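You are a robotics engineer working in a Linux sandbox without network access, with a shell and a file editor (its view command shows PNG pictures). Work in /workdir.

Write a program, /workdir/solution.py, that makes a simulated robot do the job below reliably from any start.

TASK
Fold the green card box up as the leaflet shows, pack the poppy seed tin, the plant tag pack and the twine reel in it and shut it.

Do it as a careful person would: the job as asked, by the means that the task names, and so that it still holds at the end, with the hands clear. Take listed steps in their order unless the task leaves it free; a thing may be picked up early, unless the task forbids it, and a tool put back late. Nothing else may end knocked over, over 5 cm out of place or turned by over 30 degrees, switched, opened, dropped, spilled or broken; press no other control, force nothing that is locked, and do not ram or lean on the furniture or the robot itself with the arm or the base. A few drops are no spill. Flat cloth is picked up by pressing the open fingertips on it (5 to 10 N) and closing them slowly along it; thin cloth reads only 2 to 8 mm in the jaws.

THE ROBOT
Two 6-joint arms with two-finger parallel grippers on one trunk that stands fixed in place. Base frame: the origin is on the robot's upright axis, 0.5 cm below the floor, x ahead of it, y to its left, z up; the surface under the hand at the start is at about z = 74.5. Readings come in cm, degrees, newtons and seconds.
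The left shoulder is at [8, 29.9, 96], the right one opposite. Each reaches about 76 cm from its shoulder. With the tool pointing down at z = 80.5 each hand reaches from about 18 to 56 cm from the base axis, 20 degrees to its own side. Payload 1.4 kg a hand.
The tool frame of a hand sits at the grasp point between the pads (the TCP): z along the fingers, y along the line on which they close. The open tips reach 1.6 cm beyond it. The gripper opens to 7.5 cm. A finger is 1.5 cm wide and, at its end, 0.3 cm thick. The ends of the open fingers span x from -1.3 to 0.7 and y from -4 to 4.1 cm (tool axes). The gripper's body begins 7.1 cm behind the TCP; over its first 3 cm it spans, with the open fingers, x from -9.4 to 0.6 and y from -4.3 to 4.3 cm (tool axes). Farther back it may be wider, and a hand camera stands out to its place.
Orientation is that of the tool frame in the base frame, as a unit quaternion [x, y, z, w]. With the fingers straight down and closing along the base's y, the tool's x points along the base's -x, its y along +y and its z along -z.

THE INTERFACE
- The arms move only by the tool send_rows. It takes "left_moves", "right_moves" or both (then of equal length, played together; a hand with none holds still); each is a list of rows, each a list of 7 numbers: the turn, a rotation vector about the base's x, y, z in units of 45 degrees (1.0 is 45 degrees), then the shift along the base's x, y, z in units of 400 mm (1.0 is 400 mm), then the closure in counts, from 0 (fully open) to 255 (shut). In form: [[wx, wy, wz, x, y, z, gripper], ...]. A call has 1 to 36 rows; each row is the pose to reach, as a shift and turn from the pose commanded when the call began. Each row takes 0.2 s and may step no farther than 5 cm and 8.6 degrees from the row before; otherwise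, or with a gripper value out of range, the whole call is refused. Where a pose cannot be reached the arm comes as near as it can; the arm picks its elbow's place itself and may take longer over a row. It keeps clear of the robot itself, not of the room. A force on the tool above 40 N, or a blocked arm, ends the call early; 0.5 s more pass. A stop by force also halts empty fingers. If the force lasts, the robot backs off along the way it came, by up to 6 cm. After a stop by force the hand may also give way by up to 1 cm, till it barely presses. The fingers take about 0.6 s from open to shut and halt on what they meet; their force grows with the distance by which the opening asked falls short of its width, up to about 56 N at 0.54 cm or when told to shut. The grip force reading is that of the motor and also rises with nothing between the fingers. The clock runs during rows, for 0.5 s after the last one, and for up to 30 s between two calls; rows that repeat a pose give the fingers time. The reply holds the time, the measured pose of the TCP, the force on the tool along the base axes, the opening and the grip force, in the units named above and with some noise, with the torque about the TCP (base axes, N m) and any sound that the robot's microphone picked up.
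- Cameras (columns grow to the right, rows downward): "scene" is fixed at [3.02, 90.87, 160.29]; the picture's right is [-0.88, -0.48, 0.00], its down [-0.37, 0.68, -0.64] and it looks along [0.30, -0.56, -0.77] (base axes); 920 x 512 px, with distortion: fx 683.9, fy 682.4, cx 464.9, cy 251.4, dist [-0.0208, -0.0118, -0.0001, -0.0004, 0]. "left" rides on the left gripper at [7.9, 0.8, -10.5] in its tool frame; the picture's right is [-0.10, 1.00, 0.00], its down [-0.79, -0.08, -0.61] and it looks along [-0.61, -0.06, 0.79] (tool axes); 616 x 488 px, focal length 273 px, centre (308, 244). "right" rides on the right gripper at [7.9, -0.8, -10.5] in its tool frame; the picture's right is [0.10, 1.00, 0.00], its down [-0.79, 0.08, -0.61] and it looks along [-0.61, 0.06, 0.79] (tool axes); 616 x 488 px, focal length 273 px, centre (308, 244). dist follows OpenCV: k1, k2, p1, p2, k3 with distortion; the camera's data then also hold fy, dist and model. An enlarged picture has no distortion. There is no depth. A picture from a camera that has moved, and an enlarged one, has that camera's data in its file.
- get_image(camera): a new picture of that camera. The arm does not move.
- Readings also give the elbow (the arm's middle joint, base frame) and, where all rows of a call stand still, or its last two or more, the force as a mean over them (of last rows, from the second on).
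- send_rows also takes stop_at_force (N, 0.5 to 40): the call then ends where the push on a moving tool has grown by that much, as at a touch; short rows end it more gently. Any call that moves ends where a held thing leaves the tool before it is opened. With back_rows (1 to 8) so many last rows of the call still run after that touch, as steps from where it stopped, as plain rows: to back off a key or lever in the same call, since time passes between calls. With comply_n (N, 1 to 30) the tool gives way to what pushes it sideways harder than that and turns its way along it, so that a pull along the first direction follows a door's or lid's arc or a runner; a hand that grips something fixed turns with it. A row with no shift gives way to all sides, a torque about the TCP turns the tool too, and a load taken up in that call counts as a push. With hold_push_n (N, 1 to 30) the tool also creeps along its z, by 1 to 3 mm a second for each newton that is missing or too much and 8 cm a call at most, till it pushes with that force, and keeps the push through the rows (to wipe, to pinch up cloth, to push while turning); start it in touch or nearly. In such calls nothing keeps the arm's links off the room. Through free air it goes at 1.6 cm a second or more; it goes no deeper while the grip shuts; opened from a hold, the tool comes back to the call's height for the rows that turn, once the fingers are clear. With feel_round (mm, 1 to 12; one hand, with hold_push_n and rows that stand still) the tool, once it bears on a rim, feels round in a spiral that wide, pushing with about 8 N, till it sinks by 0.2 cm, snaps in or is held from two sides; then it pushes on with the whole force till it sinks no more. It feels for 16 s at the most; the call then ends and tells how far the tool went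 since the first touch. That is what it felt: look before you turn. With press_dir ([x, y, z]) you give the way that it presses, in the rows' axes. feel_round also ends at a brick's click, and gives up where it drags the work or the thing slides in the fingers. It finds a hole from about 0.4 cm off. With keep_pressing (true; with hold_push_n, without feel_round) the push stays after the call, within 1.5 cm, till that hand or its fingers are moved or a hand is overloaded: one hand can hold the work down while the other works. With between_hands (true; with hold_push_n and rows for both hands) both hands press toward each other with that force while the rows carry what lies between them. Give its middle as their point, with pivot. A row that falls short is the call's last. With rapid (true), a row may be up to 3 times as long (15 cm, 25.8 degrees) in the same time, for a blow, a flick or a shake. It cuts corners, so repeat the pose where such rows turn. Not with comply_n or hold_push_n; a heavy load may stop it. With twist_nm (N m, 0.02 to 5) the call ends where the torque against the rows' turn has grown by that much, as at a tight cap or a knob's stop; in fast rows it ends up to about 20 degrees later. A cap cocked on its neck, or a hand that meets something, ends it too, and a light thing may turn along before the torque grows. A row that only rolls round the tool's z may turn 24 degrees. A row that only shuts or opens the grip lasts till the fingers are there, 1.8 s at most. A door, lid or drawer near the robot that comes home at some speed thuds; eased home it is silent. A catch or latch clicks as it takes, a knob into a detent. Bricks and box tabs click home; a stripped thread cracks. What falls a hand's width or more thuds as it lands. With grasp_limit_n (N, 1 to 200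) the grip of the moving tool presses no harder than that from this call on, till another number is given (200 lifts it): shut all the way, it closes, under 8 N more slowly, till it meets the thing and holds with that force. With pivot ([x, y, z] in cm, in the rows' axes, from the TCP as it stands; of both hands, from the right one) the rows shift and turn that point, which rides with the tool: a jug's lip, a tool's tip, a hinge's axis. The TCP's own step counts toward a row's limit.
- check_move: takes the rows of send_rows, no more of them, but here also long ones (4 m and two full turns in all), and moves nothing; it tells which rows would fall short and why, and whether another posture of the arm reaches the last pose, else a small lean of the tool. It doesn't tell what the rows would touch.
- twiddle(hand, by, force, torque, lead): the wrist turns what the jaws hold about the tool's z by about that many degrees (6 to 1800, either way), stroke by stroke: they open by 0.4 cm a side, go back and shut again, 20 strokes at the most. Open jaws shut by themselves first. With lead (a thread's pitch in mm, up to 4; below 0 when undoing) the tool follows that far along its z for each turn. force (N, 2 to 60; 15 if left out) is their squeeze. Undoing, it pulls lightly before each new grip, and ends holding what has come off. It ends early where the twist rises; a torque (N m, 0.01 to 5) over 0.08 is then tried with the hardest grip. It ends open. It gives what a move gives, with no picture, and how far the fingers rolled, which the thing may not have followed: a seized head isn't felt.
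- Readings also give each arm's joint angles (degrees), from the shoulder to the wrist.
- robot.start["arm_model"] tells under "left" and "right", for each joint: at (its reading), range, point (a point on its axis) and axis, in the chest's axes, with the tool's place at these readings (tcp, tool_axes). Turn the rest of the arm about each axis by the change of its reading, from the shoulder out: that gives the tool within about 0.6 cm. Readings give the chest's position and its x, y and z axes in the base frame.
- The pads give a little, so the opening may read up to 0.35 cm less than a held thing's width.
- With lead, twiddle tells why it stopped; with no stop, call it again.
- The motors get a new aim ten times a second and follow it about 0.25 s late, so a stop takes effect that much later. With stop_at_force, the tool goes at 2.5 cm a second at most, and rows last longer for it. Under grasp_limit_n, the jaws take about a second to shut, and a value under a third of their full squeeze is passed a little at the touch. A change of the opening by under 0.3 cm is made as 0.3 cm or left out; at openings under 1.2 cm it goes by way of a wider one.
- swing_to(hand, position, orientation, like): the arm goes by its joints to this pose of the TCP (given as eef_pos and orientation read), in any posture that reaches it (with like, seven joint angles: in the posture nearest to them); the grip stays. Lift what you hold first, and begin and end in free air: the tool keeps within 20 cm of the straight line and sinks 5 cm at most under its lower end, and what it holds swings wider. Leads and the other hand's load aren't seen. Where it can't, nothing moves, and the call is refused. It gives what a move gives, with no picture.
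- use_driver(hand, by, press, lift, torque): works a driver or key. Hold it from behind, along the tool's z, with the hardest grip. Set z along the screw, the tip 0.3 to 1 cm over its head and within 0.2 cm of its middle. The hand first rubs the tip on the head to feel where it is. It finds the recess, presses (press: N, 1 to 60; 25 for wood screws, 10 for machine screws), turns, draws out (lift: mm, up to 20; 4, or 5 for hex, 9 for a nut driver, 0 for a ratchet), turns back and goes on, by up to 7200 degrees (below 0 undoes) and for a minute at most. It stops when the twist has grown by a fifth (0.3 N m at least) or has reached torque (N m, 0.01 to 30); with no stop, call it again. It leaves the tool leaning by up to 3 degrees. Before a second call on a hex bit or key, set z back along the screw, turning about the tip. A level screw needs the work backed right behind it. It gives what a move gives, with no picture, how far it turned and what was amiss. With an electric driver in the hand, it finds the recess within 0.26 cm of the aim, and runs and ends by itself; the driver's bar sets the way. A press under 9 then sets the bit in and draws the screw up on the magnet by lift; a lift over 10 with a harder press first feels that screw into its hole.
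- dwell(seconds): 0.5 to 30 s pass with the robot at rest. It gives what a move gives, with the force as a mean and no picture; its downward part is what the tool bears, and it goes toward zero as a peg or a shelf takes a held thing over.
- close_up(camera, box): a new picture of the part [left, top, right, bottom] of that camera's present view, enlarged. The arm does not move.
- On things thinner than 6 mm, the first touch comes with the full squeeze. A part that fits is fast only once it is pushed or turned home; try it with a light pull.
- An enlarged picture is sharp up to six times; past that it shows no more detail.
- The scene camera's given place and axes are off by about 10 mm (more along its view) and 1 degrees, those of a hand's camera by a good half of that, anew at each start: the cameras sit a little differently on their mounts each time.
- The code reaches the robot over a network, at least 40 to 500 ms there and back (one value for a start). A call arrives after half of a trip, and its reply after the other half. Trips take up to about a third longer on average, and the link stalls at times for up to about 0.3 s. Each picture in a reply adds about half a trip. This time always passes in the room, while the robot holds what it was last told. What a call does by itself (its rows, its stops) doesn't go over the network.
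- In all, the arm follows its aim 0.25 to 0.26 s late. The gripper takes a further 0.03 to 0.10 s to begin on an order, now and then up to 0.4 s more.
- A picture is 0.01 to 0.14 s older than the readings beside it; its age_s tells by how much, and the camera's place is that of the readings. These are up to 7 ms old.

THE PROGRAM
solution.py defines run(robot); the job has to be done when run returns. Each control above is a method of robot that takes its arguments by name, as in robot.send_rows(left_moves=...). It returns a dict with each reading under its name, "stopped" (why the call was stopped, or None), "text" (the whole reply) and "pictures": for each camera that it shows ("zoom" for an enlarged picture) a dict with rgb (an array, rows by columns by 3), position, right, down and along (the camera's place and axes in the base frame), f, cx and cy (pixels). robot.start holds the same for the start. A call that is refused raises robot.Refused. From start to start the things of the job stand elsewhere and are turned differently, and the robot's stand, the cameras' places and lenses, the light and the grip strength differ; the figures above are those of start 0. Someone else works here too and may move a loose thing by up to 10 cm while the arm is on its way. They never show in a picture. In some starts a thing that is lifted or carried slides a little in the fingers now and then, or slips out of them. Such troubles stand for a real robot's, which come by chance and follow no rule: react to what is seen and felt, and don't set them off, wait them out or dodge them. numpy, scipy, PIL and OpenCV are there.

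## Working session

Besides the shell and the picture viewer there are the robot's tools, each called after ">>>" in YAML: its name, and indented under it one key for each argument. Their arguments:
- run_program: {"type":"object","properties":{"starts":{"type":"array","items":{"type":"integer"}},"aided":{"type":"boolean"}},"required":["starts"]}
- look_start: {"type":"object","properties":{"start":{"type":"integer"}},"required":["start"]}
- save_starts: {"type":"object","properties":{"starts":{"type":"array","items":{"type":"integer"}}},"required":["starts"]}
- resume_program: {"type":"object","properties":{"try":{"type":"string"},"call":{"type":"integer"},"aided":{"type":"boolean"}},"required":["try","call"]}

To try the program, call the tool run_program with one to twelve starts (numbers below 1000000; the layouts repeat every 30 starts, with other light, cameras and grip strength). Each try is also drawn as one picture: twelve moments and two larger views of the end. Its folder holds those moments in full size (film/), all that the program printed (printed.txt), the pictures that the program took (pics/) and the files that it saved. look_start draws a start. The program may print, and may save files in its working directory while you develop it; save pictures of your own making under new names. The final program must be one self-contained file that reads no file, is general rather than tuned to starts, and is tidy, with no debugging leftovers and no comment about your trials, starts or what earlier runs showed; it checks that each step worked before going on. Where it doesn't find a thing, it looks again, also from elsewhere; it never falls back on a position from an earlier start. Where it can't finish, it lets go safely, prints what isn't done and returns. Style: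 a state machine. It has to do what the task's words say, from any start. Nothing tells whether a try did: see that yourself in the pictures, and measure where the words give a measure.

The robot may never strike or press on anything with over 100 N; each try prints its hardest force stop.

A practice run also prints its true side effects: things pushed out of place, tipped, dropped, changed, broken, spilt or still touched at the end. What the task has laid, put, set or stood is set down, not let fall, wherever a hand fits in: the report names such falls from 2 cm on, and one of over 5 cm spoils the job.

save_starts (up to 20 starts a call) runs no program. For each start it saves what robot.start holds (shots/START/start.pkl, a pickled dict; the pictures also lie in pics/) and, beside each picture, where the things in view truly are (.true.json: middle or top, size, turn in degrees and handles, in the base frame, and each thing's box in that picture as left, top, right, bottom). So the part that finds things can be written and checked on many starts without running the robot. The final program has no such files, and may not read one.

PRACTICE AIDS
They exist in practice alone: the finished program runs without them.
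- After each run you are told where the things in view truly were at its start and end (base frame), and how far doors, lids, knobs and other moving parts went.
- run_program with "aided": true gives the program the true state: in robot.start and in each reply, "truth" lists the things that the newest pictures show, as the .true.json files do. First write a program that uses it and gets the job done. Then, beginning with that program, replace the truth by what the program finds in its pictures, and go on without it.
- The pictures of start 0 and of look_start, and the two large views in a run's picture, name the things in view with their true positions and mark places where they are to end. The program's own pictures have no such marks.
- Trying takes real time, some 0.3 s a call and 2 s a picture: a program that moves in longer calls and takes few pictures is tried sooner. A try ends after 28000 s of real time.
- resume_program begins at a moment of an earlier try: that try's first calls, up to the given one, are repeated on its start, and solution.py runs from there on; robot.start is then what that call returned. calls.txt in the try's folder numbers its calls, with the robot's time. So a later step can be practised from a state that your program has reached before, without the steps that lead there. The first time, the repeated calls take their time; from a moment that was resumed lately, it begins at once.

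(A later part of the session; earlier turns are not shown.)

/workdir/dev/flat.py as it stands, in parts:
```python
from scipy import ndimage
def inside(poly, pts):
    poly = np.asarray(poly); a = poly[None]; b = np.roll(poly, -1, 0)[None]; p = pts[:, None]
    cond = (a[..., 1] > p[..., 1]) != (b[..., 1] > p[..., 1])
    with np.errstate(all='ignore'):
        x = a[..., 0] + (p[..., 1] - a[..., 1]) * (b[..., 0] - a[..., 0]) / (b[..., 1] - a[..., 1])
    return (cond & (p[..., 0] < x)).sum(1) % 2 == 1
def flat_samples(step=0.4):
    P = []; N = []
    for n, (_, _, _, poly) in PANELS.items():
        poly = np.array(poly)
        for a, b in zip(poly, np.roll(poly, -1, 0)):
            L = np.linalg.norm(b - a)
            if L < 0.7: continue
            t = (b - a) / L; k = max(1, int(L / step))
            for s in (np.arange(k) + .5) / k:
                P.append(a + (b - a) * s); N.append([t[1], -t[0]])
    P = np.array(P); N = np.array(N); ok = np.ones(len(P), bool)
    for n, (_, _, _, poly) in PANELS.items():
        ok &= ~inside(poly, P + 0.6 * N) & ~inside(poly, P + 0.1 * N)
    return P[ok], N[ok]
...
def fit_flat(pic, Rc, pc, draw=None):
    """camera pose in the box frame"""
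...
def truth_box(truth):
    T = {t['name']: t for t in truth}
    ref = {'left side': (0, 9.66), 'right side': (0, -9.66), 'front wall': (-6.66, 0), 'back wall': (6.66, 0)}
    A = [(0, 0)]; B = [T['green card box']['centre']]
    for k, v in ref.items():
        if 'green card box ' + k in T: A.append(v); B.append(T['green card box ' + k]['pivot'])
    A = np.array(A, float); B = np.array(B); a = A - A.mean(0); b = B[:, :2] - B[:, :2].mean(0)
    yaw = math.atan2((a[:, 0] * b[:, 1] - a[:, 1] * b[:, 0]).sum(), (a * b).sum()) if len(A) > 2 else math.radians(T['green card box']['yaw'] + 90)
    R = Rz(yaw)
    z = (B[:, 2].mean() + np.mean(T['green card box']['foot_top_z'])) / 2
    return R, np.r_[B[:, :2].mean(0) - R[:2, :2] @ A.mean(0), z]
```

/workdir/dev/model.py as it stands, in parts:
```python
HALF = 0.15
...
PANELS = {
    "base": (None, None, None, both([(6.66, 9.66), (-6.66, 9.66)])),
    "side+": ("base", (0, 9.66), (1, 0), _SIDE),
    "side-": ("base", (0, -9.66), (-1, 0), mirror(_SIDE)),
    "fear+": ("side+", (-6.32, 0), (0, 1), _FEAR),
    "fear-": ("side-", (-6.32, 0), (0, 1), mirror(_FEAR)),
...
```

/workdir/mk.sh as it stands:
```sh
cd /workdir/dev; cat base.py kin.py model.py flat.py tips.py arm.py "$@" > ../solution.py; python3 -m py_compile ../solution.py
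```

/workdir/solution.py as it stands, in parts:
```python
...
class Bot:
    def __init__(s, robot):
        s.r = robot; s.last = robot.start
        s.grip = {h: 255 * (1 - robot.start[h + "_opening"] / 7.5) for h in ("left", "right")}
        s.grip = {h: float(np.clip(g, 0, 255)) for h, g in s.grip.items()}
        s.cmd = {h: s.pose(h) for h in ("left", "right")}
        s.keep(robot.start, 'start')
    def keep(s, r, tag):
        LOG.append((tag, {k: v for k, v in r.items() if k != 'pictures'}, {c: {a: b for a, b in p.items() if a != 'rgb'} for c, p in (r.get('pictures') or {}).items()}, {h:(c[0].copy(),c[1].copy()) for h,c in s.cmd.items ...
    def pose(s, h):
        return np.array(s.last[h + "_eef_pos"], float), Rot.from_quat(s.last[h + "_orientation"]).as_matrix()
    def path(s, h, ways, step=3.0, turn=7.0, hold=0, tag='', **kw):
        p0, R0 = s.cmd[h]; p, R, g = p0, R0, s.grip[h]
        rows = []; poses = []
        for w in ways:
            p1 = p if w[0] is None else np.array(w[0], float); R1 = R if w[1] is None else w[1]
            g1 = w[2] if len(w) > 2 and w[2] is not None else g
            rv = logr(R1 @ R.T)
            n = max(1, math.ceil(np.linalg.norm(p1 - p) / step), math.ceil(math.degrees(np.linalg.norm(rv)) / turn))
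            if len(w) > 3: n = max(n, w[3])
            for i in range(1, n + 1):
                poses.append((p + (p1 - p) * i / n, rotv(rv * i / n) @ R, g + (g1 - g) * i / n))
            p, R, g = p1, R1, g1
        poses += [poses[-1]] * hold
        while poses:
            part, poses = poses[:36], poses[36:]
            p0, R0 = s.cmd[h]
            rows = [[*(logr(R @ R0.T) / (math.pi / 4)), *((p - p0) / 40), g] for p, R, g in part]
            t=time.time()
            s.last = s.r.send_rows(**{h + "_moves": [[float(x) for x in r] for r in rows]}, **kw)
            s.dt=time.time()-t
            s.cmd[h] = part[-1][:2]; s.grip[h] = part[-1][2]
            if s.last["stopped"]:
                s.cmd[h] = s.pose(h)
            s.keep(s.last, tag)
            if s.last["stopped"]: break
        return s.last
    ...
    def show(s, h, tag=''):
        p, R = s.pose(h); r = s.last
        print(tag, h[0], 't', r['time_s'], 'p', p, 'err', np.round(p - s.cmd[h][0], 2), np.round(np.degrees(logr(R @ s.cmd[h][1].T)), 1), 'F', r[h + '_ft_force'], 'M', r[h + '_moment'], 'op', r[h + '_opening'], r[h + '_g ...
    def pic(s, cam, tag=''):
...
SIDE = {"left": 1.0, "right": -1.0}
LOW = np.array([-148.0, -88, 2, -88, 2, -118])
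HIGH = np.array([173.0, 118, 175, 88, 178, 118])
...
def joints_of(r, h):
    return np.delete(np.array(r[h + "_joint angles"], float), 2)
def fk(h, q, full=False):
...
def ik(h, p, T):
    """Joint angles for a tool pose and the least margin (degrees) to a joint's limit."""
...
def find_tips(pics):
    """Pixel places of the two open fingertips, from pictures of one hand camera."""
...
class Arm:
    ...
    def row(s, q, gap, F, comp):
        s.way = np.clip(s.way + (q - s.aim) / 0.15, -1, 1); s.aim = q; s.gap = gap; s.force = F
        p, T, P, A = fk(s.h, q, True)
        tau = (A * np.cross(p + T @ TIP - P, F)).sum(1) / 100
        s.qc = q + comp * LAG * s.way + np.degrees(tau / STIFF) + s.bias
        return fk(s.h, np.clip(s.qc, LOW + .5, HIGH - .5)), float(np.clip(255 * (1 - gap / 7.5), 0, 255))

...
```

View /workdir/m.png

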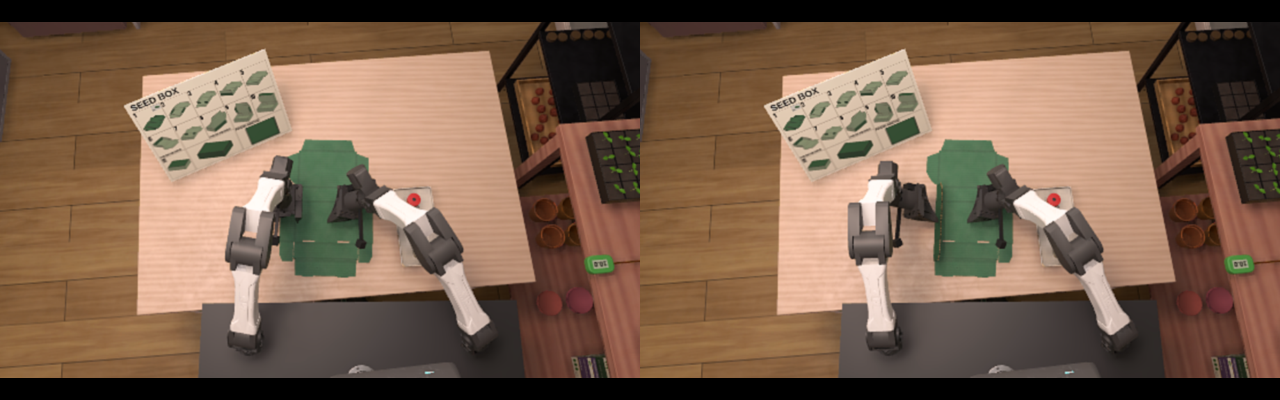

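```bash
mkdir -p /workdir/old && cd /workdir && cp -r dev old/dev1 && cd dev && cat > base.py <<'EOF'
import math, pickle
import cv2
import numpy as np
from scipy import ndimage
from scipy.optimize import least_squares
from scipy.spatial.transform import Rotation as Rot

X, Y, Z = np.eye(3)


def rotv(v):
    return cv2.Rodrigues(np.asarray(v, float))[0]


def rot(axis, deg):
    return rotv(np.asarray(axis, float) * math.radians(deg))


def logr(R):
    return Rot.from_matrix(R).as_rotvec()


def heading(deg):
    return np.array([math.cos(math.radians(deg)), math.sin(math.radians(deg)), 0.0])


def azimuth(v):
    return math.degrees(math.atan2(v[1], v[0]))


def tool(yaw, lean=0.0, toward=0.0):
    """Fingers down with the camera side toward azimuth yaw, the wrist then leaning toward an azimuth."""
    return rot(heading(toward + 90), lean) @ rot(Z, yaw) @ np.diag([1.0, -1.0, -1.0])


def inside(poly, pts):
    a = np.asarray(poly)[None]
    b, p = np.roll(a, -1, 1), pts[:, None]
    spans = (a[..., 1] > p[..., 1]) != (b[..., 1] > p[..., 1])
    x = a[..., 0] + (p[..., 1] - a[..., 1]) * (b[..., 0] - a[..., 0]) / (b[..., 1] - a[..., 1] + 1e-12)
    return (spans & (p[..., 0] < x)).sum(1) % 2 == 1


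EOF
cat >> model.py <<'EOF'


class Box:
    """Pose of the base panel and the angle of every crease."""

    def __init__(self, R, p, angles=None):
        self.R, self.p = R, p
        self.angles = dict(angles or dict.fromkeys(PANELS, 0.0))

    def but(self, angles):
        return Box(self.R, self.p, {**self.angles, **angles})

    def at(self, u, v, z=0.0):
        return self.p + self.R @ [u, v, z]

    def frame(self, name):
        """Turn and shift that take a point of the flat blank to where this panel has it."""
        parent, point, axis, _ = PANELS[name]
        if parent is None:
            return self.R, self.p
        R, p = self.frame(parent)
        turn, c = rot([*axis, 0], self.angles[name]), np.array([*point, 0.0])
        return R @ turn, p + R @ (c - turn @ c)

    def on(self, name, u, v, z=0.0):
        R, p = self.frame(name)
        return p + R @ [u, v, z]


EOF
cat > arm.py <<'EOF'
TIP = np.array([0.15, 0.0, 1.55])
LAG = np.array([0.2, 1.2, 0.8, 0.7, 0.65, 0.85])
STIFF = np.array([80.0, 80, 80, 10, 10, 10]) / 1.1
CAM_R = {h: Rot.from_matrix(np.array([[-0.0974 * s, 0.9952, 0], [-0.787, -0.0768 * s, -0.6122], [-0.6093, -0.0597 * s, 0.7907]]).T).as_matrix() for h, s in SIDE.items()}
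CAM_P = {h: np.array([7.9, 0.785 * s, -10.39]) for h, s in SIDE.items()}
TIP_MARKS = np.array([[0.68, -3.85, 1.52], [0.68, 3.85, 1.52]])


def finger_surface():
    """Points on the finger whose pad faces -y, from the middle of the pad's end."""
    pts = []
    for depth in np.arange(0, 7.01, 0.2):
        back = np.interp(depth, [0, 2, 4, 6, 7], [-0.4, -1.6, -3.0, -6.0, -9.4])
        thick = np.interp(depth, [0, 2.5, 6.5], [0.28, 0.7, 2.5])
        for x in np.linspace(back, 0.6, 3 + int(2 * (0.6 - back))):
            pts += [(x - TIP[0], 0, -depth), (x - TIP[0], thick, -depth)]
    return np.array(pts)


FINGER = finger_surface()


class Unreachable(Exception):
    pass


class Stopped(Exception):
    pass


class Arm:
    def __init__(s, bot, h):
        s.bot, s.name, s.side = bot, h, SIDE[h]
        s.off, s.mount = np.zeros(6), np.zeros(6)
        s.gap = min(7.5, bot.last[h + "_opening"])
        s.restart()

    def restart(s):
        r = s.bot.last
        s.cmd = np.array(r[s.name + "_eef_pos"], float), Rot.from_quat(r[s.name + "_orientation"]).as_matrix()
        s.aim, s.way, s.force = s.q(), np.zeros(6), np.zeros(3)

    def q(s):
        return joints_of(s.bot.last, s.name)

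    def tip(s, q=None):
        p, T = fk(s.name, (s.q() if q is None else q) + s.off)
        return p + T @ TIP, T

    def target(s):
        return s.tip(s.aim)

    def camera(s, q=None, off=None, mount=None):
        off = s.off if off is None else off
        m = s.mount if mount is None else mount
        p, T = fk(s.name, (s.q() if q is None else q) + off)
        return T @ rotv(np.radians(m[:3])) @ CAM_R[s.name], p + T @ (CAM_P[s.name] + m[3:])

    def margin(s, p, T):
        q, m = ik(s.name, p - T @ TIP, T)
        return m if q is None else min(m, np.min(q - s.off - LOW), np.min(HIGH - q + s.off))

    def solve(s, p, T):
        if s.margin(p, T) < 2:
            raise Unreachable(f"the {s.name} hand cannot reach {np.round(p)}")
        return ik(s.name, p - T @ TIP, T)[0] - s.off

    def plan(s, ways, step=2.5, turn=5.5):
        """Rows (joints, gap, force) through waypoints with p, R, gap, force; 'swing' goes by the joints."""
        q, gap, force, rows = s.aim, s.gap, s.force, []
        for w in ways:
            p, R = s.tip(q)
            p1, R1, gap1, force1 = w.get("p", p), w.get("R", R), w.get("gap", gap), np.array(w.get("force", force), float)
            rv, q1 = logr(R1 @ R.T), s.solve(p1, R1)
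            n = max(w.get("n", 1), np.linalg.norm(p1 - p) / step, math.degrees(np.linalg.norm(rv)) / turn)
            if w.get("swing"):
                n = max(n / 1.3, np.abs(q1 - q).max() / 7, 1)
            n = math.ceil(n - 1e-6)
            for t in np.arange(1, n + 1) / n:
                qt = q + (q1 - q) * t if w.get("swing") else s.solve(p + (p1 - p) * t, rotv(rv * t) @ R)
                rows.append((qt, gap + (gap1 - gap) * t, force + (force1 - force) * t))
                s.bot.planned(s, rows[-1], w)
            q, gap, force = q1, gap1, force1
        return rows

    def command(s, q, gap, force):
        """The pose to ask for so that the soft joints come to q and push with that force."""
        s.way = np.clip(s.way + (q - s.aim) / 0.15, -1, 1)
        s.aim, s.gap, s.force = q, gap, force
        p, T, points, axes = fk(s.name, q, True)
        torque = (axes * np.cross(p + T @ TIP - points, force)).sum(1) / 100
        asked = q + LAG * s.way + np.degrees(torque / STIFF)
        return (*fk(s.name, np.clip(asked, LOW + 0.5, HIGH - 0.5)), 255 * (1 - gap / 7.5))

    def move(s, *ways, step=2.5, turn=5.5, **options):
        s.bot.play({s: s.plan(ways, step, turn)}, **options)


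class Bot:
    def __init__(s, robot):
        s.robot, s.last = robot, robot.start
        s.left, s.right = Arm(s, "left"), Arm(s, "right")

    def planned(s, arm, row, way):
        pass

    def call(s, name, **args):
        return getattr(s.robot, name)(**args)

    def play(s, plans, rest=0, **options):
        steps, last = [], {a: (*a.cmd, 255 * (1 - a.gap / 7.5)) for a in plans}
        for i in range(max(map(len, plans.values())) + rest):
            now = {a: a.command(*rows[min(i, len(rows) - 1)]) for a, rows in plans.items()}
            change = {a: (now[a][0] - p, logr(now[a][1] @ R.T), now[a][2] - g) for a, (p, R, g) in last.items()}
            n = math.ceil(max(max(1, np.linalg.norm(dp) / 4.6, math.degrees(np.linalg.norm(dr)) / 8.2) for dp, dr, _ in change.values()))
            for t in np.arange(1, n + 1) / n:
                steps.append({a: (last[a][0] + dp * t, rotv(dr * t) @ last[a][1], last[a][2] + dg * t) for a, (dp, dr, dg) in change.items()})
            last = now
        for first in range(0, len(steps), 36):
            moves = {}
            for a in plans:
                part, (p0, R0) = [step[a] for step in steps[first:first + 36]], a.cmd
                moves[a.name + "_moves"] = [[*map(float, logr(R @ R0.T) * 4 / math.pi), *map(float, (p - p0) / 40), float(np.clip(g, 0, 255))] for p, R, g in part]
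                a.cmd = part[-1][:2]
            s.last = s.call("send_rows", **moves, **options)
            if s.last["stopped"]:
                for a in plans:
                    a.restart()
                raise Stopped(s.last["stopped"])

    def wait(s, seconds):
        s.last = s.call("dwell", seconds=seconds)

    def picture(s, camera):
        return s.call("get_image", camera=camera)["pictures"][camera]


EOF
cat > ops.py <<'EOF'
def sided(name, s):
    return name + ("+" if s > 0 else "-")


def touch(box, panel, spot, T, gap=0.0, finger=0):
    """Tip place at which a finger (+1, -1, or 0 for both shut) bears on the outer face of a panel at spot."""
    R, p = box.frame(panel)
    pts = np.vstack([FINGER * [1, f, 1] for f in ((finger,) if finger else (1, -1))]) @ T.T @ R
    over = inside(PANELS[panel][3], pts[:, :2] + spot)
    depth = pts[over, 2].max() if over.any() else 0.0
    return p + R @ [*spot, -HALF - depth] - T[:, 1] * finger * gap / 2


class Moves:
    def T(s, arm, yaw, lean=0.0, toward=0.0, extra=0.0):
        """A hand posture in the box's frame, mirrored for the right arm and leaning extra toward its shoulder."""
        home = azimuth([6 - s.box.p[0], 30 * arm.side - s.box.p[1]])
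        return rot(heading(home + 90), extra) @ s.box.R @ tool(yaw * arm.side, lean, toward * arm.side)

    def within_reach(s, arm, make):
        """The waypoints make(extra) for the least extra lean that brings them all within reach."""
        for extra in range(0, 36, 4):
            ways = make(extra)
            if min(arm.margin(w["p"], w["R"]) for w in ways) > 6:
                return ways
        raise Unreachable(f"the {arm.name} hand cannot reach the box")

    def above(s, p, height):
        return np.array([p[0], p[1], max(p[2], s.box.p[2] + height)])

    def travel(s, arm, way, height=9.0):
        """Waypoints that rise clear of the box, swing over and come down to way."""
        p, R = arm.target()
        return [dict(p=s.above(p, height), force=np.zeros(3)), dict(p=s.above(way["p"], height), R=way["R"], gap=way.get("gap", 0), swing=True), way]

    def stand_by(s, arm):
        p = s.box.at(-4, arm.side * 19, 14)
        way, = s.within_reach(arm, lambda e: [dict(p=p, R=s.T(arm, 170, 15, 90, e), gap=arm.gap)])
        arm.move(*s.travel(arm, way, 11))

    def hold(s, arm, u=0.0, inward=1.0, lean=30.0, force=18.0):
        """Press the base on to the table with shut fingertips."""
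        p = s.box.at(u, -arm.side * inward, HALF + 0.28 * math.sin(math.radians(lean)))
        way, = s.within_reach(arm, lambda e: [dict(p=p, R=s.T(arm, 180, lean, 90, e))])
        arm.move(*s.travel(arm, dict(way, p=p + 1.2 * Z)), dict(way, n=2), dict(force=-force * Z, n=2))

    def let_go(s, arm):
        arm.move(dict(force=np.zeros(3), n=2), dict(p=arm.target()[0] + 2 * Z, n=2))

    def prise(s, arm, panel, crease, spot, inward, posture, push, lift, angle):
        """Lift a flat panel by pressing a pad against its cut edge and carrying that edge up."""
        gap, spot, inward = 6.0, np.array(spot), np.array(inward, float)

        def make(extra):
            T = s.T(arm, *posture, extra)
            pad = -T[:, 1] * gap / 2 * np.sign(T[:, 1] @ s.box.R @ [*inward, 0])
            low = -min(0.0, *(x * T[2, 0] for x in (0.45, -0.55)))

            def way(th, along, z, force, n=1):
                box = s.box.but({crease: th})
                R, p = box.frame(panel)
                return dict(p=p + R @ [*(spot + inward * along), z + low] - pad, R=T, gap=gap, force=R @ force, n=n, box=box)
            ways = [way(0, -0.6, 1.5, [0, 0, 0]), way(0, -0.6, -HALF, [0, 0, 0], 3), way(0, -0.6, -HALF, [0, 0, -2]),
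                    way(0, 0.2, -HALF, [*inward * push, -2], 4), way(0, 0.2, -HALF, [*inward * push, -2])]
            return ways + [way(th, 0.2, -HALF, [*inward * push, lift * min(1, th / 12)]) for th in np.linspace(0, angle, 10)[1:]]
        ways = s.within_reach(arm, make)
        arm.move(*s.travel(arm, ways[0]), rest=1)
        arm.move(*ways[1:], rest=1)
        s.note("prise", arm)
        s.bot.wait(2.0)
        arm.move(dict(p=ways[-1]["p"] - s.box.R @ [*inward * 2.5, 0], force=np.zeros(3), n=3))

    def sweep(s, arm, panel, spot, angles, posture, force, last_force, seconds):
        """Turn a panel through these angles with the shut fingertips, hold it there and ease it back."""
        def make(extra):
            T, ways = s.T(arm, *posture, extra), []
            for th in angles:
                box = s.box.but({panel: th})
                p = touch(box, panel, spot, T)
                ways.append(dict(p=s.above(p, 0.35), R=T, gap=0, force=box.frame(panel)[0][:, 2] * force, box=box))
            return ways
        ways = s.within_reach(arm, make)
        return ways

    def fold_side(s, arm):
        panel, sd = sided("side", arm.side), arm.side
        s.prise(arm, panel, panel, (0, 14.39 * sd), (0, -sd), (180, 6, 90), 12, 6, 42)
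        s.look(arm, panel)
        ways = s.sweep(arm, panel, (0, 13.5 * sd), np.linspace(20, 142, 15), (180, 40, 90), 5, 8, 5)
        start = dict(p=s.box.at(0, 15.6 * sd, 0.35), R=ways[0]["R"], gap=0)
        arm.move(*s.travel(arm, start, 4), *ways, dict(force=ways[-1]["force"] * 1.6), rest=1)
        s.note("over", arm)
        s.bot.wait(4.0)
        s.note("held", arm)
        arm.move(*[dict(w, force=np.zeros(3)) for w in ways[:4:-1]])
        s.expect({panel: 83})
        s.look(arm, panel)

    def fold_ear(s, arm, front):
        panel, sd = sided("fear" if front else "bear", arm.side), arm.side
        spot = (-10.2 if front else 9.8, 12.4 * sd)
        ways = s.sweep(arm, panel, spot, np.linspace(-15, 140, 16), (120, 20, 150) if front else (180, 8, 90), 2, 2, 4)
        arm.move(*s.travel(arm, dict(ways[0], force=np.zeros(3), box=s.box)), *ways[1:], rest=1)
        s.note("over", arm)
        s.bot.wait(3.0)
        s.note("held", arm)
        arm.move(*[dict(w, force=np.zeros(3)) for w in ways[:7:-1]])
        s.expect({panel: 83})
        s.look(arm, panel)

    def prise_front(s, arm):
        s.prise(arm, "inner", "front", (-16.41, 1.5 * arm.side), (1, 0), (90, 6, 180), 8, 3.5, 40)
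        s.expect({"front": 16})
        s.look(arm, "front")

    def roll_front(s, arm):
        sd = arm.side
        spot = (-15.3, 3.0 * sd)

        def make(extra):
            T, ways = s.T(arm, 90, 8, 180, extra), []
            finger = np.sign(T[:, 1] @ s.box.R[:, 0])
            for turn in np.arange(20, 271, 10.0):
                bend = max(0.0, turn - 90) / 2
                if turn > 90:
                    T = s.T(arm, 90, 8 * max(0, 1 - bend / 45), 180, extra)
                box = s.box.but({"front": min(turn, 90), "top": bend, "inner": bend})
                pad = touch(box, "inner", spot, T, 0, finger)
                reach = (s.box.R.T @ (pad - s.box.p))[0] + 6.81
                gap = 0.0 if turn < 90 else float(np.clip(reach + np.interp(turn, [180, 220], [1.0, 0]), 0, 7.5))
                normal = box.frame("inner")[0][:, 2]
                force = normal * np.interp(turn, [90, 120], [3.5, 8])
                if turn > 180:
                    force = force[2] * Z + s.box.R[:, 0] * 2
                ways.append(dict(p=s.above(pad - T[:, 1] * finger * gap / 2, 0.3), R=T, gap=gap, force=force, box=box, n=1 + (turn > 180)))
            return ways
        ways = s.within_reach(arm, make)
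        start = dict(ways[0], p=ways[0]["p"] - s.box.R[:, 0] * 1.5, force=np.zeros(3), box=s.box)
        arm.move(*s.travel(arm, start, 6), *ways[:8], rest=1)
        s.note("up", arm, 1)
        for i in range(8, len(ways), 3):
            arm.move(*ways[i:i + 3], rest=1, grasp_limit_n=20)
            s.note("roll %d" % (20 + 10 * (i + 2)), arm, 1)
        arm.move(dict(gap=0.3, n=4))
        s.note("squeeze", arm, 1)
        s.bot.wait(3.0)
        arm.move(dict(gap=3.5, force=np.zeros(3), n=4))
        s.note("open", arm, 1)
        s.expect({"front": 90, "top": 90, "inner": 90, "side+": 89, "side-": 89, "fear+": 90, "fear-": 90})
        s.look(arm, "inner")


EOF
cat > cal.py <<'EOF'
def calibrate(s):
    """Joint offsets and camera mounts of both arms, and the pose of the flat blank."""
    views = {}
    for arm in (s.bot.left, s.bot.right):
        views[arm] = []
        for (u, v, z), posture in (((4, 8, 9), (180, 40, 90)), ((-3, 2, 8), (130, 15, 150)), ((4, -2, 9), (215, 12, 215)), ((0, 12, 8), (180, 0, 90))):
            way, = s.within_reach(arm, lambda e: [dict(p=s.box.at(u, v * arm.side, z), R=s.T(arm, *posture, e), gap=7.5)])
            arm.move(*s.travel(arm, way, 8), rest=1)
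            pic = s.bot.picture(arm.name)
            Rc, pc = arm.camera()
            fit = fit_flat(pic, s.box.R.T @ Rc, s.box.R.T @ (pc - s.box.p))
            if fit:
                views[arm].append((arm.q(), fit[0], fit[1], pic))
        s.stand_by(arm)
    tips = {arm: find_tips([v[3] for v in views[arm]])[:, :2] for arm in views}

    def misfit(x):
        Rb, pb, out = rot(Z, x[24]), x[25:28], []
        for arm, y in zip(views, (x[:12], x[12:24])):
            out += [y[:6] / 1.2, y[6:9] / 0.5, y[9:] / 0.6]
            for q, R, p, _ in views[arm]:
                Rc, pc = arm.camera(q, y[:6], y[6:])
                out += [np.degrees(logr(Rb @ R @ Rc.T)) / 0.3, (pb + Rb @ (p + R[:, 2] * 14) - pc - Rc[:, 2] * 14) / 0.15]
            d = (TIP_MARKS - CAM_P[arm.name] - y[9:]) @ (rotv(np.radians(y[6:9])) @ CAM_R[arm.name])
            out.append((d[:, :2] / d[:, 2:] * 272.7 + [308, 244] - tips[arm]).ravel() / 0.5)
        return np.concatenate(out)
    fit = least_squares(misfit, np.r_[np.zeros(24), azimuth(s.box.R[:, 0]), s.box.p])
    for arm, y in zip(views, (fit.x[:12], fit.x[12:24])):
        arm.off, arm.mount = y[:6], y[6:]
    print('cal chi2', round(2 * fit.cost), len(fit.fun), 'box err', (fit.x[25:28] - s.box.p).round(2), round(fit.x[24] - azimuth(s.box.R[:, 0]), 2), fit.x[:24].round(1))
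    return Box(rot(Z, fit.x[24]), fit.x[25:28])


EOF
sed -i '/^from scipy import ndimage/d' flat.py; python3 - <<'EOF'
s=open('flat.py').read()
i=s.index('def inside'); j=s.index('def flat_samples'); open('flat.py','w').write(s[j:])
EOF
cat > aid.py <<'EOF'
NAMES = {'left side': 'side+', 'right side': 'side-', 'left front ear': 'fear+', 'right front ear': 'fear-', 'left back ear': 'bear+', 'right back ear': 'bear-', 'front wall': 'front', 'wall top': 'top', 'inner wall': 'inner', 'back wall': 'back', 'lid': 'lid', 'left lid wing': 'wing+', 'right lid wing': 'wing-', 'tuck flap': 'tuck', 'tuck': 'tuck'}
LOG = []
class DevBot(Bot):
    n = 0; truth = []; tag = ''
    def call(s, name, **args):
        r = Bot.call(s, name, **args); s.n += 1
        if r.get('truth'): s.truth = r['truth']
        LOG.append((s.n, name, s.tag, {k: v for k, v in r.items() if k != 'pictures'}, {c: {a: b for a, b in p.items() if a != 'rgb'} for c, p in (r.get('pictures') or {}).items()},
                    {a.name: dict(q=a.q(), aim=a.aim, off=a.off, mount=a.mount, gap=a.gap) for a in (s.left, s.right)}))
        extra = [l for l in r.get('text', '').split('\n') if l and not l.startswith(('time_s', 'left', 'right', 'chest'))]
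        if extra and name in ('send_rows', 'dwell'): print('TEXT', s.n, extra)
        return r
    def angles(s):
        return {NAMES.get(t['name'][15:], t['name']): t['now'] for t in s.truth if 'now' in t}
class Dev(Moves):
    shift = None
    def true_box(s):
        if not any(t['name'] == 'green card box' for t in s.bot.truth): return None
        return truth_box(s.bot.truth)
    def note(s, tag, arm, pic=0):
        p = s.box.R.T @ (arm.tip()[0] - s.box.p); e = s.box.R.T @ (arm.tip()[0] - arm.target()[0]); r = s.bot.last
        b = [t for t in s.bot.truth if t['name'] == 'green card box']
        print(s.bot.n, tag, arm.name[0], p.round(1), 'e', e.round(1), 'F', np.round(r[arm.name + '_ft_force']).astype(int), 'g', r[arm.name + '_opening'], ' '.join('%s %.0f' % kv for kv in s.bot.angles().items() if abs(kv[1]) > 1), b and (b[0]['centre'][:2], b[0]['yaw'], b[0]['tilt']))
        if pic: s.bot.picture(arm.name)
    def expect(s, angles):
        s.box.angles.update(angles)
    def look(s, arm, panel):
        s.note('look', arm); s.update()
    def update(s):
        t = s.true_box()
        if t and not DRY:
            if s.shift is None: s.shift = np.eye(3), np.zeros(3)
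            s.box = Box(s.shift[0] @ t[0], np.r_[(t[1] + s.shift[1])[:2], s.box.p[2]], s.box.angles)
            s.box.angles.update({k: v for k, v in s.bot.angles().items() if k in PANELS})
    def save(s, name):
        st = dict(name=name, n=s.bot.n, box=(s.box.R, s.box.p, s.box.angles), shift=s.shift, extra={k: v for k, v in vars(s).items() if k not in ('bot', 'box', 'shift')},
                  arms={a.name: {k: v for k, v in vars(a).items() if k != 'bot'} for a in (s.bot.left, s.bot.right)}, truth=s.bot.truth, last={k: v for k, v in s.bot.last.items() if k != 'pictures'})
        SAVES[name] = pickle.dumps(st); s.bot.tag = name; print('==', name, s.bot.n, 't', s.bot.last.get('time_s'))
    def load(s, st):
        s.box = Box(*st['box']); s.shift = st['shift']; s.bot.n = st['n']; s.bot.truth = st['truth']; vars(s).update(st['extra'])
        for a in (s.bot.left, s.bot.right): vars(a).update(st['arms'][a.name])
SAVES = {}; DRY = False
def run(robot):
    np.set_printoptions(suppress=True, linewidth=200)
    s = Job(); first = 0
    if RESUME:
        st = pickle.loads(bytes.fromhex(RESUME)); robot.start = {**st['last'], **robot.start}
        s.bot = DevBot(robot); s.load(st); first = STEPS.index(st['name'])
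    else:
        s.bot = DevBot(robot); s.bot.truth = robot.start['truth']; s.box = Box(*s.true_box())
    try:
        for name in STEPS[first:]:
            s.save(name)
            if name == UNTIL: break
            getattr(s, name)()
    finally:
        if not DRY: pickle.dump(LOG, open('log.pkl', 'wb')); pickle.dump(SAVES, open('saves.pkl', 'wb'))
EOF
cat > job.py <<'EOF'
STEPS = ['place', 'cal', 'left_side', 'right_side', 'right_fear', 'left_fear', 'front_up', 'front_roll', 'end']
class Job(Dev):
    def drag(s, arm, goal, u=0.0, lean=10):
        s.hold(arm, u, 0, lean, 6)
        p = arm.target()[0]; d = np.r_[goal - s.box.p[:2], 0]
        s.box = Box(s.box.R, s.box.p + d, s.box.angles)
        arm.move(dict(p=p + d, force=-6 * Z + 2 * d / np.linalg.norm(d)), step=1.0, rest=1)
        s.let_go(arm); s.look(arm, None)
    def place(s):
        s.stand_by(s.bot.right)
        s.drag(s.bot.left, GOAL)
    def cal(s):
        if DRY: s.stand_by(s.bot.left); return
        t = s.true_box(); s.box = calibrate(s); s.shift = s.box.R @ t[0].T, s.box.p - t[1]
    def left_side(s):
        s.hold(s.bot.right); s.fold_side(s.bot.left)
    def right_side(s):
        s.stand_by(s.bot.left); s.let_go(s.bot.right); s.stand_by(s.bot.right); s.hold(s.bot.left); s.fold_side(s.bot.right)
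    def right_fear(s):
        s.fold_ear(s.bot.right, True)
    def left_fear(s):
        s.stand_by(s.bot.right); s.let_go(s.bot.left); s.stand_by(s.bot.left); s.hold(s.bot.right, 2, -1); s.fold_ear(s.bot.left, True)
    def front_up(s):
        s.prise_front(s.bot.left)
    def front_roll(s):
        s.roll_front(s.bot.left); s.stand_by(s.bot.left); s.bot.picture('left'); s.bot.picture('scene')
GOAL = np.array([37.0, 18.0])
EOF
cd .. && cat > mk.py <<'EOF'
"""mk.py [until] [run step]: builds solution.py for practice"""
import sys,glob,pickle
until=sys.argv[1] if len(sys.argv)>1 else 'end'; res=''
if len(sys.argv)>3:
    d=sorted(glob.glob('runs/'+sys.argv[2]+'*'))[-1]; b=pickle.load(open(d+'/saves.pkl','rb'))[sys.argv[3]]; res=b.hex(); print('try',d.split('/')[-1],'call',pickle.loads(b)['n'])
src=''.join(open('dev/%s.py'%n).read()+'\n' for n in open('dev/order.txt').read().split())
open('solution.py','w').write(src+'\nUNTIL=%r\nRESUME=%r\n'%(until,res))
compile(src,'solution.py','exec')
EOF
echo "base kin model flat tips arm ops cal aid job" > dev/order.txt
cat > dev/dry.py <<'EOF'
"""dry.py x y heading [from step]: reach and clearances with a perfect robot"""
import sys,pickle,json,io,contextlib,numpy as np
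from scipy.spatial import cKDTree
exec(open('solution.py').read())
DRY=True; RESUME=''; UNTIL='end'
S=pickle.load(open('shots/18/start.pkl','rb'))
gx,gy,gh=map(float,sys.argv[1:4]); GOAL=np.array([gx,gy]); ZT=74.5
def ball(c,r,n=40):
    k=np.arange(n)+.5; z=1-2*k/n; a=k*2.4; return np.array(c)+r*np.c_[np.sqrt(1-z*z)*np.cos(a),np.sqrt(1-z*z)*np.sin(a),z]
def caps(a,b,r,n=30):
    a,b=np.array(a,float),np.array(b,float); return np.vstack([ball(a+(b-a)*t,r,n) for t in np.linspace(0,1,2+int(np.linalg.norm(b-a)/2))])
BODY=np.vstack([np.array([(x,y,z) for x in np.linspace(-9.4,.6,9) for y in np.linspace(-4.3,4.3,8) for z in (-7.1,-8.6,-10.1)]),caps((-4.4,0,-12),(-4.4,0,-18),3.2)])-TIP
CAM=np.vstack([ball((8.6,0,-11.4),2.2),caps((-1.4,0,-13),(8,0,-12),.7,8)])-TIP
def hand(a,q,gap):
    p,T=a.tip(q); _,_,P,_=fk(a.name,q,True); F=FINGER[::3]
    return dict(finger=np.vstack([(F+[0,gap/2,0])*[1,f,1] for f in (1,-1)])@T.T+p,body=BODY@T.T+p,cam=CAM@T.T+p,arm=np.vstack([caps(P[4],P[3],3.3,20),caps(P[3],P[2],3.5,20)]))
GRID={}
for n,(_,_,_,poly) in PANELS.items():
    poly=np.array(poly); g=np.array([(u,v) for u in np.arange(poly[:,0].min()+.01,poly[:,0].max(),.5) for v in np.arange(poly[:,1].min()+.01,poly[:,1].max(),.5)])
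    e=np.vstack([a+(b-a)*np.linspace(0,1,2+int(np.linalg.norm(b-a)/.4))[:,None] for a,b in zip(poly,np.roll(poly,-1,0))])
    g=np.vstack([g[inside(poly,g)],e]); GRID[n]=np.c_[g,0*g[:,0]]
RES={}; JOB=[None]
def put(k,v):
    d=RES.setdefault(JOB[0].bot.tag,{}); d[k]=min(d.get(k,99),v)
def planned(bot,a,row,w):
    s=JOB[0]; o=bot.left if a is bot.right else bot.right; box=w.get('box',s.box)
    H={a:hand(a,row[0],row[1]),o:hand(o,o.aim,o.gap)}
    put('hands',cKDTree(np.vstack(list(H[o].values()))).query(np.vstack(list(H[a].values())))[0].min())
    put('ik'+a.name[0],a.margin(*a.tip(row[0])))
    for n,g in GRID.items():
        R,p=box.frame(n); t=cKDTree(g@R.T+p)
        for h in H:
            for k,P in H[h].items():
                d=t.query(P,distance_upper_bound=3)[0].min()
                if d<(.55 if k=='finger' else 1.5) and not (k=='finger' and n=='base'): put(h.name[0]+'.'+k+'/'+n,d)
    for k,P in H[a].items():
        if k!='finger' and P[:,2].min()-ZT<4: put(a.name[0]+'.'+k+'/table',P[:,2].min()-ZT)
        d=np.maximum(P[:,0]-12,np.maximum(P[:,2]-90,84-P[:,2])).min()
        if d<3: put(a.name[0]+'.'+k+'/plate',d)
        Q=P[(P[:,1]>box.p[1]+14)&(P[:,2]<ZT+25)]
        if len(Q): put('-far',-(Q[:,0]-.5*(Q[:,2]-ZT)-box.p[0]).max())
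Bot.planned=planned
class Fake:
    def __init__(s): s.start=dict(S,truth=[]); s.st=dict(S,text=''); s.cmd={h:(np.array(S[h+'_eef_pos']),Rot.from_quat(S[h+'_orientation']).as_matrix()) for h in SIDE}; s.t=0
    def send_rows(s,**k):
        for h in SIDE:
            rows=k.get(h+'_moves')
            if not rows: continue
            assert len(rows)<=36
            p0,R0=s.cmd[h]; p,R=p0,R0
            for r in rows:
                p1=p0+40*np.array(r[3:6]); R1=rotv(np.array(r[:3])*np.pi/4)@R0
                assert np.linalg.norm(p1-p)<5 and np.degrees(np.linalg.norm(logr(R1@R.T)))<8.6
                p,R=p1,R1
            s.cmd[h]=(p,R); q,m=ik(h,p,R); s.st[h+'_joint angles']=np.insert(q,2,0); s.st[h+'_opening']=7.5*(1-r[6]/255)
            n=len(rows)
        s.t+=n*.2+.8; return dict(s.st)
    def dwell(s,seconds): s.t+=seconds; return dict(s.st)
    def get_image(s,camera): return dict(pictures={camera:S['pictures'][camera]})
    def close_up(s,camera,box): return dict(pictures={'zoom':S['pictures'][camera]})
def tb(s): JOB[0]=s; return rot(Z,gh),np.array([gx+2,gy+2,ZT+.15])
Dev.true_box=tb
f=Fake()
try:
    with contextlib.redirect_stdout(io.StringIO()): run(f)
except Unreachable as e: print('FAIL',JOB[0].bot.tag,e)
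show=False
for k,d in RES.items():
    show=show or len(sys.argv)<5 or k==sys.argv[4]
    if show: print(k,' '.join('%s %.1f'%kv for kv in d.items()))
print('time',round(f.t))
EOF
python3 mk.py && time python3 dev/dry.py 37 18 0
```

```text
place hands 0.2 ikr 16.2 ikl 14.2
cal hands 8.9 ikl 23.8 -far 0.6
left_side hands 5.0 ikr 22.4 ikl 23.8 -far -7.4 l.finger/side+ 0.1
right_side hands 5.0 ikl 23.8 -far -4.9 ikr 18.6 r.finger/side- 0.1
right_fear hands 1.3 ikr 50.8 r.finger/fear- 0.1
left_fear hands 3.2 ikr 22.1 ikl 14.2 -far 0.1 l.finger/fear+ 0.1
front_up hands 0.1 ikl 21.6 -far 21.5 l.finger/front 0.5 l.finger/inner 0.1
front_roll hands 0.1 ikl 14.2 l.body/plate 0.3 l.finger/plate 2.7 l.cam/plate 2.2 l.arm/plate 1.5 l.finger/inner 0.1 r.cam/inner 0.1 l.finger/front 0.2 l.finger/top 0.2 l.finger/fear+ 0.5 r.body/side- 1.1 r.body/bear- 1.3 -far 3.5
time 151
real	0m6.118s
user	0m5.801s
sys	0m0.138s
```

```bash
cd /workdir && python3 - <<'EOF'
s=open('dev/dry.py').read()
s=s.replace("""    put('hands',cKDTree(np.vstack(list(H[o].values()))).query(np.vstack(list(H[a].values())))[0].min())
""","""    for k1,P1 in H[bot.left].items():
        t=cKDTree(P1)
        for k2,P2 in H[bot.right].items():
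            d=t.query(P2,distance_upper_bound=4)[0].min()
            if d<3: put('L'+k1+'/R'+k2,d)
""")
open('dev/dry.py','w').write(s)
s=open('dev/ops.py').read()
s=s.replace("def hold(s, arm, u=0.0, inward=1.0, lean=30.0, force=18.0):","def hold(s, arm, u=0.0, v=-1.0, posture=(180, 30, 90), force=18.0):")
s=s.replace("p = s.box.at(u, -arm.side * inward, HALF + 0.28 * math.sin(math.radians(lean)))","p = s.box.at(u, arm.side * v, HALF + 0.15)")
s=s.replace("R=s.T(arm, 180, lean, 90, e))])\n        arm.move(*s.travel(arm, dict(way","R=s.T(arm, *posture, e))])\n        arm.move(*s.travel(arm, dict(way")
s=s.replace("-16.41, 1.5 * arm.side), (1, 0), (90, 6, 180)","-16.71, 5.3 * arm.side), (1, 0), (90, 6, 180)").replace("spot = (-15.3, 3.0 * sd)","spot = (-15.3, 4.5 * sd)").replace("s.T(arm, 90, 8, 180, extra)","s.T(arm, 90, 4, 180, extra)").replace("8 * max(0, 1 - bend / 45)","4 * max(0, 1 - bend / 45)")
open('dev/ops.py','w').write(s)
s=open('dev/job.py').read()
s=s.replace("s.hold(arm, u, 0, lean, 6)","s.hold(arm, u, 0, (180, lean, 90), 6)")
s=s.replace("        s.stand_by(s.bot.right)\n        s.drag","        s.stand_by(s.bot.left); s.stand_by(s.bot.right)\n        s.drag")
s=s.replace("s.hold(s.bot.right, 2, -1)","s.hold(s.bot.right, 2, 4, (115, 22, 115))").replace("s.hold(s.bot.left); s.fold_side","s.hold(s.bot.left, 0, 0); s.fold_side")
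open('dev/job.py','w').write(s)
EOF
python3 mk.py && python3 dev/dry.py 37 18 0; python3 dev/dry.py 39 22 0; python3 dev/dry.py 36 4 0
```

```text
place ikl 14.2 -far 0.5 ikr 16.2
cal ikl 23.8 -far 0.6
left_side ikr 22.4 ikl 23.8 -far -7.4 l.finger/side+ 0.1
right_side ikl 23.8 -far -4.9 ikr 18.6 r.finger/side- 0.1
right_fear ikr 50.8 r.finger/fear- 0.1 Lcam/Rbody 2.3 Lbody/Rfinger 2.3
left_fear ikr 22.9 ikl 14.2 -far 0.3 l.finger/fear+ 0.1 Lbody/Rbody 0.2 Lfinger/Rbody 0.3 Lfinger/Rfinger 2.8
front_up ikl 18.5 -far 19.4 l.finger/front 0.5 l.finger/top 0.5 l.finger/inner 0.1
front_roll ikl 14.0 -far 3.7 l.body/plate 1.0 l.arm/plate 2.0 l.finger/inner 0.1 Lbody/Rbody 0.1 Lbody/Rarm 0.3 Lfinger/Rbody 0.1 r.body/inner 0.3 Lfinger/Rarm 0.6 Lfinger/Rcam 2.7 Lbody/Rcam 2.2 r.finger/inner 0.4 Lfinger/Rfinger 1.6 l.finger/fear+ 0.0 l.finger/front 0.2 l.finger/top 0.2 Larm/Rbody 2.9 Larm/Rarm 3.0 Lbody/Rfinger 2.7
time 154
FAIL left_fear the right hand cannot reach [41. 18. 84.]
place ikl 14.2 -far 0.5 ikr 16.2
cal ikl 19.8 -far 1.4
left_side ikr 13.5 ikl 19.8 -far -7.4 l.finger/side+ 0.1
right_side ikl 15.6 -far -4.9 ikr 7.0 r.finger/side- 0.0
right_fear ikr 27.3 r.finger/fear- 0.1 Lcam/Rbody 2.3 Lbody/Rfinger 2.3
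left_fear ikr 28.4 ikl 19.8 -far 0.3
time 102
place ikl 14.2 -far 0.1 ikr 16.2
cal ikl 32.2 -far 0.7
left_side ikr 34.4 ikl 32.2 -far -7.4 l.finger/side+ 0.1
right_side ikl 32.2 -far -4.9 ikr 35.4 r.finger/side- 0.1
right_fear ikr 37.7 r.finger/fear- 0.1 Lcam/Rbody 2.3 Lbody/Rfinger 2.3
left_fear ikr 35.4 ikl 23.8 -far 0.3 l.finger/fear+ 0.1 Lbody/Rbody 0.2 Lfinger/Rbody 0.3 Lfinger/Rfinger 2.8
front_up ikl 37.0 -far 19.4 l.finger/front 0.5 l.finger/top 0.5 l.finger/inner 0.1
front_roll ikl 32.2 -far 3.8 l.body/plate 0.0 l.finger/plate 2.2 l.cam/plate 2.1 l.arm/plate 1.6 l.finger/inner 0.1 Lbody/Rbody 0.1 Lbody/Rarm 0.4 Lfinger/Rbody 0.1 r.body/inner 0.3 Lfinger/Rarm 0.6 Lfinger/Rcam 2.7 Lbody/Rcam 2.2 r.finger/inner 0.4 Lfinger/Rfinger 1.6 Larm/Rarm 2.8 l.finger/fear+ 0.0 l.finger/front 0.2 l.finger/top 0.2 Larm/Rbody 2.9 Lbody/Rfinger 2.7
time 151
```

```bash
cd /workdir && python3 - <<'EOF'
s=open('dev/dry.py').read()
s=s.replace("Bot.planned=planned\n","""Bot.planned=planned
import os
REC={}
if os.environ.get('REC'):
    def planned(bot,a,row,w):
        s=JOB[0]; box=w.get('box',s.box); d=REC.setdefault(bot.tag,dict(left=[],right=[],box=[],pose=None)); d['pose']=(s.box.R,s.box.p)
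        if 'box' not in w: return
        d[a.name].append(np.vstack(list(hand(a,row[0],row[1]).values())))
        d['box'].append(np.vstack([g@box.frame(n)[0].T+box.frame(n)[1] for n,g in GRID.items() if n!='base' and abs(box.frame(n)[0][2,2]-1)+abs(box.frame(n)[1][2]-box.p[2])>.02]+[np.zeros((1,3))]))
    Bot.planned=planned; Moves.hold=lambda s,*a,**k: None; Moves.let_go=lambda s,*a,**k: None
""")
s+="""
if os.environ.get('REC'):
    thin=lambda L: np.unique(np.round(np.vstack(L)*2)/2,axis=0) if L else np.zeros((1,3))
    pickle.dump({k:dict(pose=d['pose'],**{n:thin(d[n]) for n in ('left','right','box')}) for k,d in REC.items()},open('/tmp/rec_%s.pkl'%os.environ['REC'],'wb'))
"""
open('dev/dry.py','w').write(s)
EOF
cat > dev/opt.py <<'EOF'
"""opt.py holder tags ulo uhi vlo vhi"""
import sys,glob
src=open('dev/dry.py').read(); argv=sys.argv; sys.argv=['',37,18,0]
exec(src[:src.index('RES={}')])
name=argv[1]; tags=argv[2].split(','); ulo,uhi,vlo,vhi=map(float,argv[3:7]); other='left' if name=='right' else 'right'
class F: start=S
a=Arm(Bot(F),name); cfg=[]
for f in sorted(glob.glob('/tmp/rec_*.pkl')):
    r=pickle.load(open(f,'rb')); cfg.append((r[tags[0]]['pose'],cKDTree(np.vstack([r[t][other] for t in tags])),cKDTree(np.vstack([r[t]['box'] for t in tags]))))
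def score(x):
    u,v,yaw,lean,tow=x; out=[9,9,9,99]
    for (R,p),t1,t2 in cfg:
        P=p+R@[u,v*a.side,.3]; T=R@tool(yaw*a.side,lean,tow*a.side); m=min(a.margin(P,T),a.margin(P+9*Z,T)+2)
        if m<8: return -10+m/100,None
        H=hand(a,a.solve(P,T),0); A=np.vstack(list(H.values())); B=np.vstack([H['body'],H['cam'],H['arm']])
        out=np.minimum(out,[t1.query(A,distance_upper_bound=6)[0].min(),t2.query(A,distance_upper_bound=6)[0].min()+.8,B[:,2].min()-ZT-1.5,m])
        if H['finger'][:,2].min()<ZT-.1: return -5,None
    return min(out[:3])+.01*min(out[3],25)+.02*sum(np.minimum(out[:3],5)),out
rng=np.random.default_rng(0); lo=np.array([ulo,vlo,60,0,30]); hi=np.array([uhi,vhi,300,50,220])
C=sorted(((score(x)[0],tuple(x)) for x in rng.uniform(lo,hi,(900,5))),reverse=True)[:4]
for sc,x in C:
    x=np.array(x)
    for i in range(160):
        y=np.clip(x+rng.normal(size=5)*(hi-lo)*.1*(1-i/180)*(rng.random(5)<.5),lo,hi); s2=score(y)[0]
        if s2>sc: sc,x=s2,y
    print(x.round(1),np.round(score(x)[1],1) if sc>-4 else sc)
EOF
cat > rec.sh <<'EOF'
(REC=a python3 dev/dry.py 39 22 0 & REC=b python3 dev/dry.py 37 4 0; wait) | grep FAIL
EOF
bash rec.sh; (python3 dev/opt.py right left_fear,front_up,front_roll -1 3 -3 7 > /tmp/o1 & python3 dev/opt.py left right_side,right_fear -3 3 -3 4 >/tmp/o2; wait); cat /tmp/o1; echo; cat /tmp/o2
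```

```text
[  2.7   2.9 167.6  39.8  97.1] [ 1.6  1.5  2.9 27.8]
[  2.1   2.9 162.   41.3  92.3] [ 1.6  1.4  2.7 26.5]
[  0.8   5.3 136.1  36.1  96.5] [ 1.2  1.1  3.4 34.8]
[  1.7   6.2 156.2  29.3 117.6] [ 1.2  1.1  4.9 33.1]

[  1.6   3.8 162.1  15.   32.2] [ 3.9  3.9  4.9 17.2]
[  2.    3.4 144.8  19.1  97.5] [ 3.3  3.3  6.  39.8]
[  2.8   2.8 164.9  15.2  37.3] [ 4.1  4.2  4.9 15.7]
[  3.    2.8 162.8  13.9  62. ] [ 3.9  3.9  5.9 24.9]
```

```bash
cd /workdir && python3 - <<'EOF'
s=open('dev/ops.py').read()
s=s.replace("spot = (-15.3, 4.5 * sd)","spot = (-15.3, 6.3 * sd)").replace("s.T(arm, 90, 4, 180, extra)","s.T(arm, 90, 8, 110, extra)").replace("""                if turn > 90:
                    T = s.T(arm, 90, 4 * max(0, 1 - bend / 45), 180, extra)
""","").replace("s.T(arm, 90, 8, 110, extra)","s.T(arm, 90, 7, 95, extra)")
open('dev/ops.py','w').write(s)
s=open('dev/job.py').read()
s=s.replace("s.hold(s.bot.right, 2, 4, (115, 22, 115))","s.hold(s.bot.right, 2.5, 2.5, (165, 37, 96))").replace("s.hold(s.bot.left, 0, 0)","s.hold(s.bot.left, 1.5, 3, (150, 19, 97))").replace("[37.0, 18.0]","[38.5, 18.0]")
open('dev/job.py','w').write(s)
EOF
python3 mk.py && python3 dev/dry.py 38.5 18 0 right_side
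```

```text
right_side ikl 22.5 -far -4.9 ikr 7.0 r.finger/side- 0.1
right_fear ikr 47.8 r.finger/fear- 0.1
left_fear ikr 32.3 ikl 17.4 -far 0.5 r.body/side- 0.7 r.body/bear- 1.0 l.finger/fear+ 0.1
front_up ikl 21.2 r.body/side- 0.7 r.body/bear- 1.0 -far 19.4 l.finger/front 0.5 l.finger/top 0.5 l.finger/inner 0.1
front_roll ikl 11.9 r.body/side- 0.7 r.body/bear- 1.0 -far 4.1 l.body/plate 2.8 l.finger/inner 0.1 r.cam/inner 0.6 l.finger/fear+ 0.0 l.finger/front 0.2 l.finger/top 0.2
time 154
```

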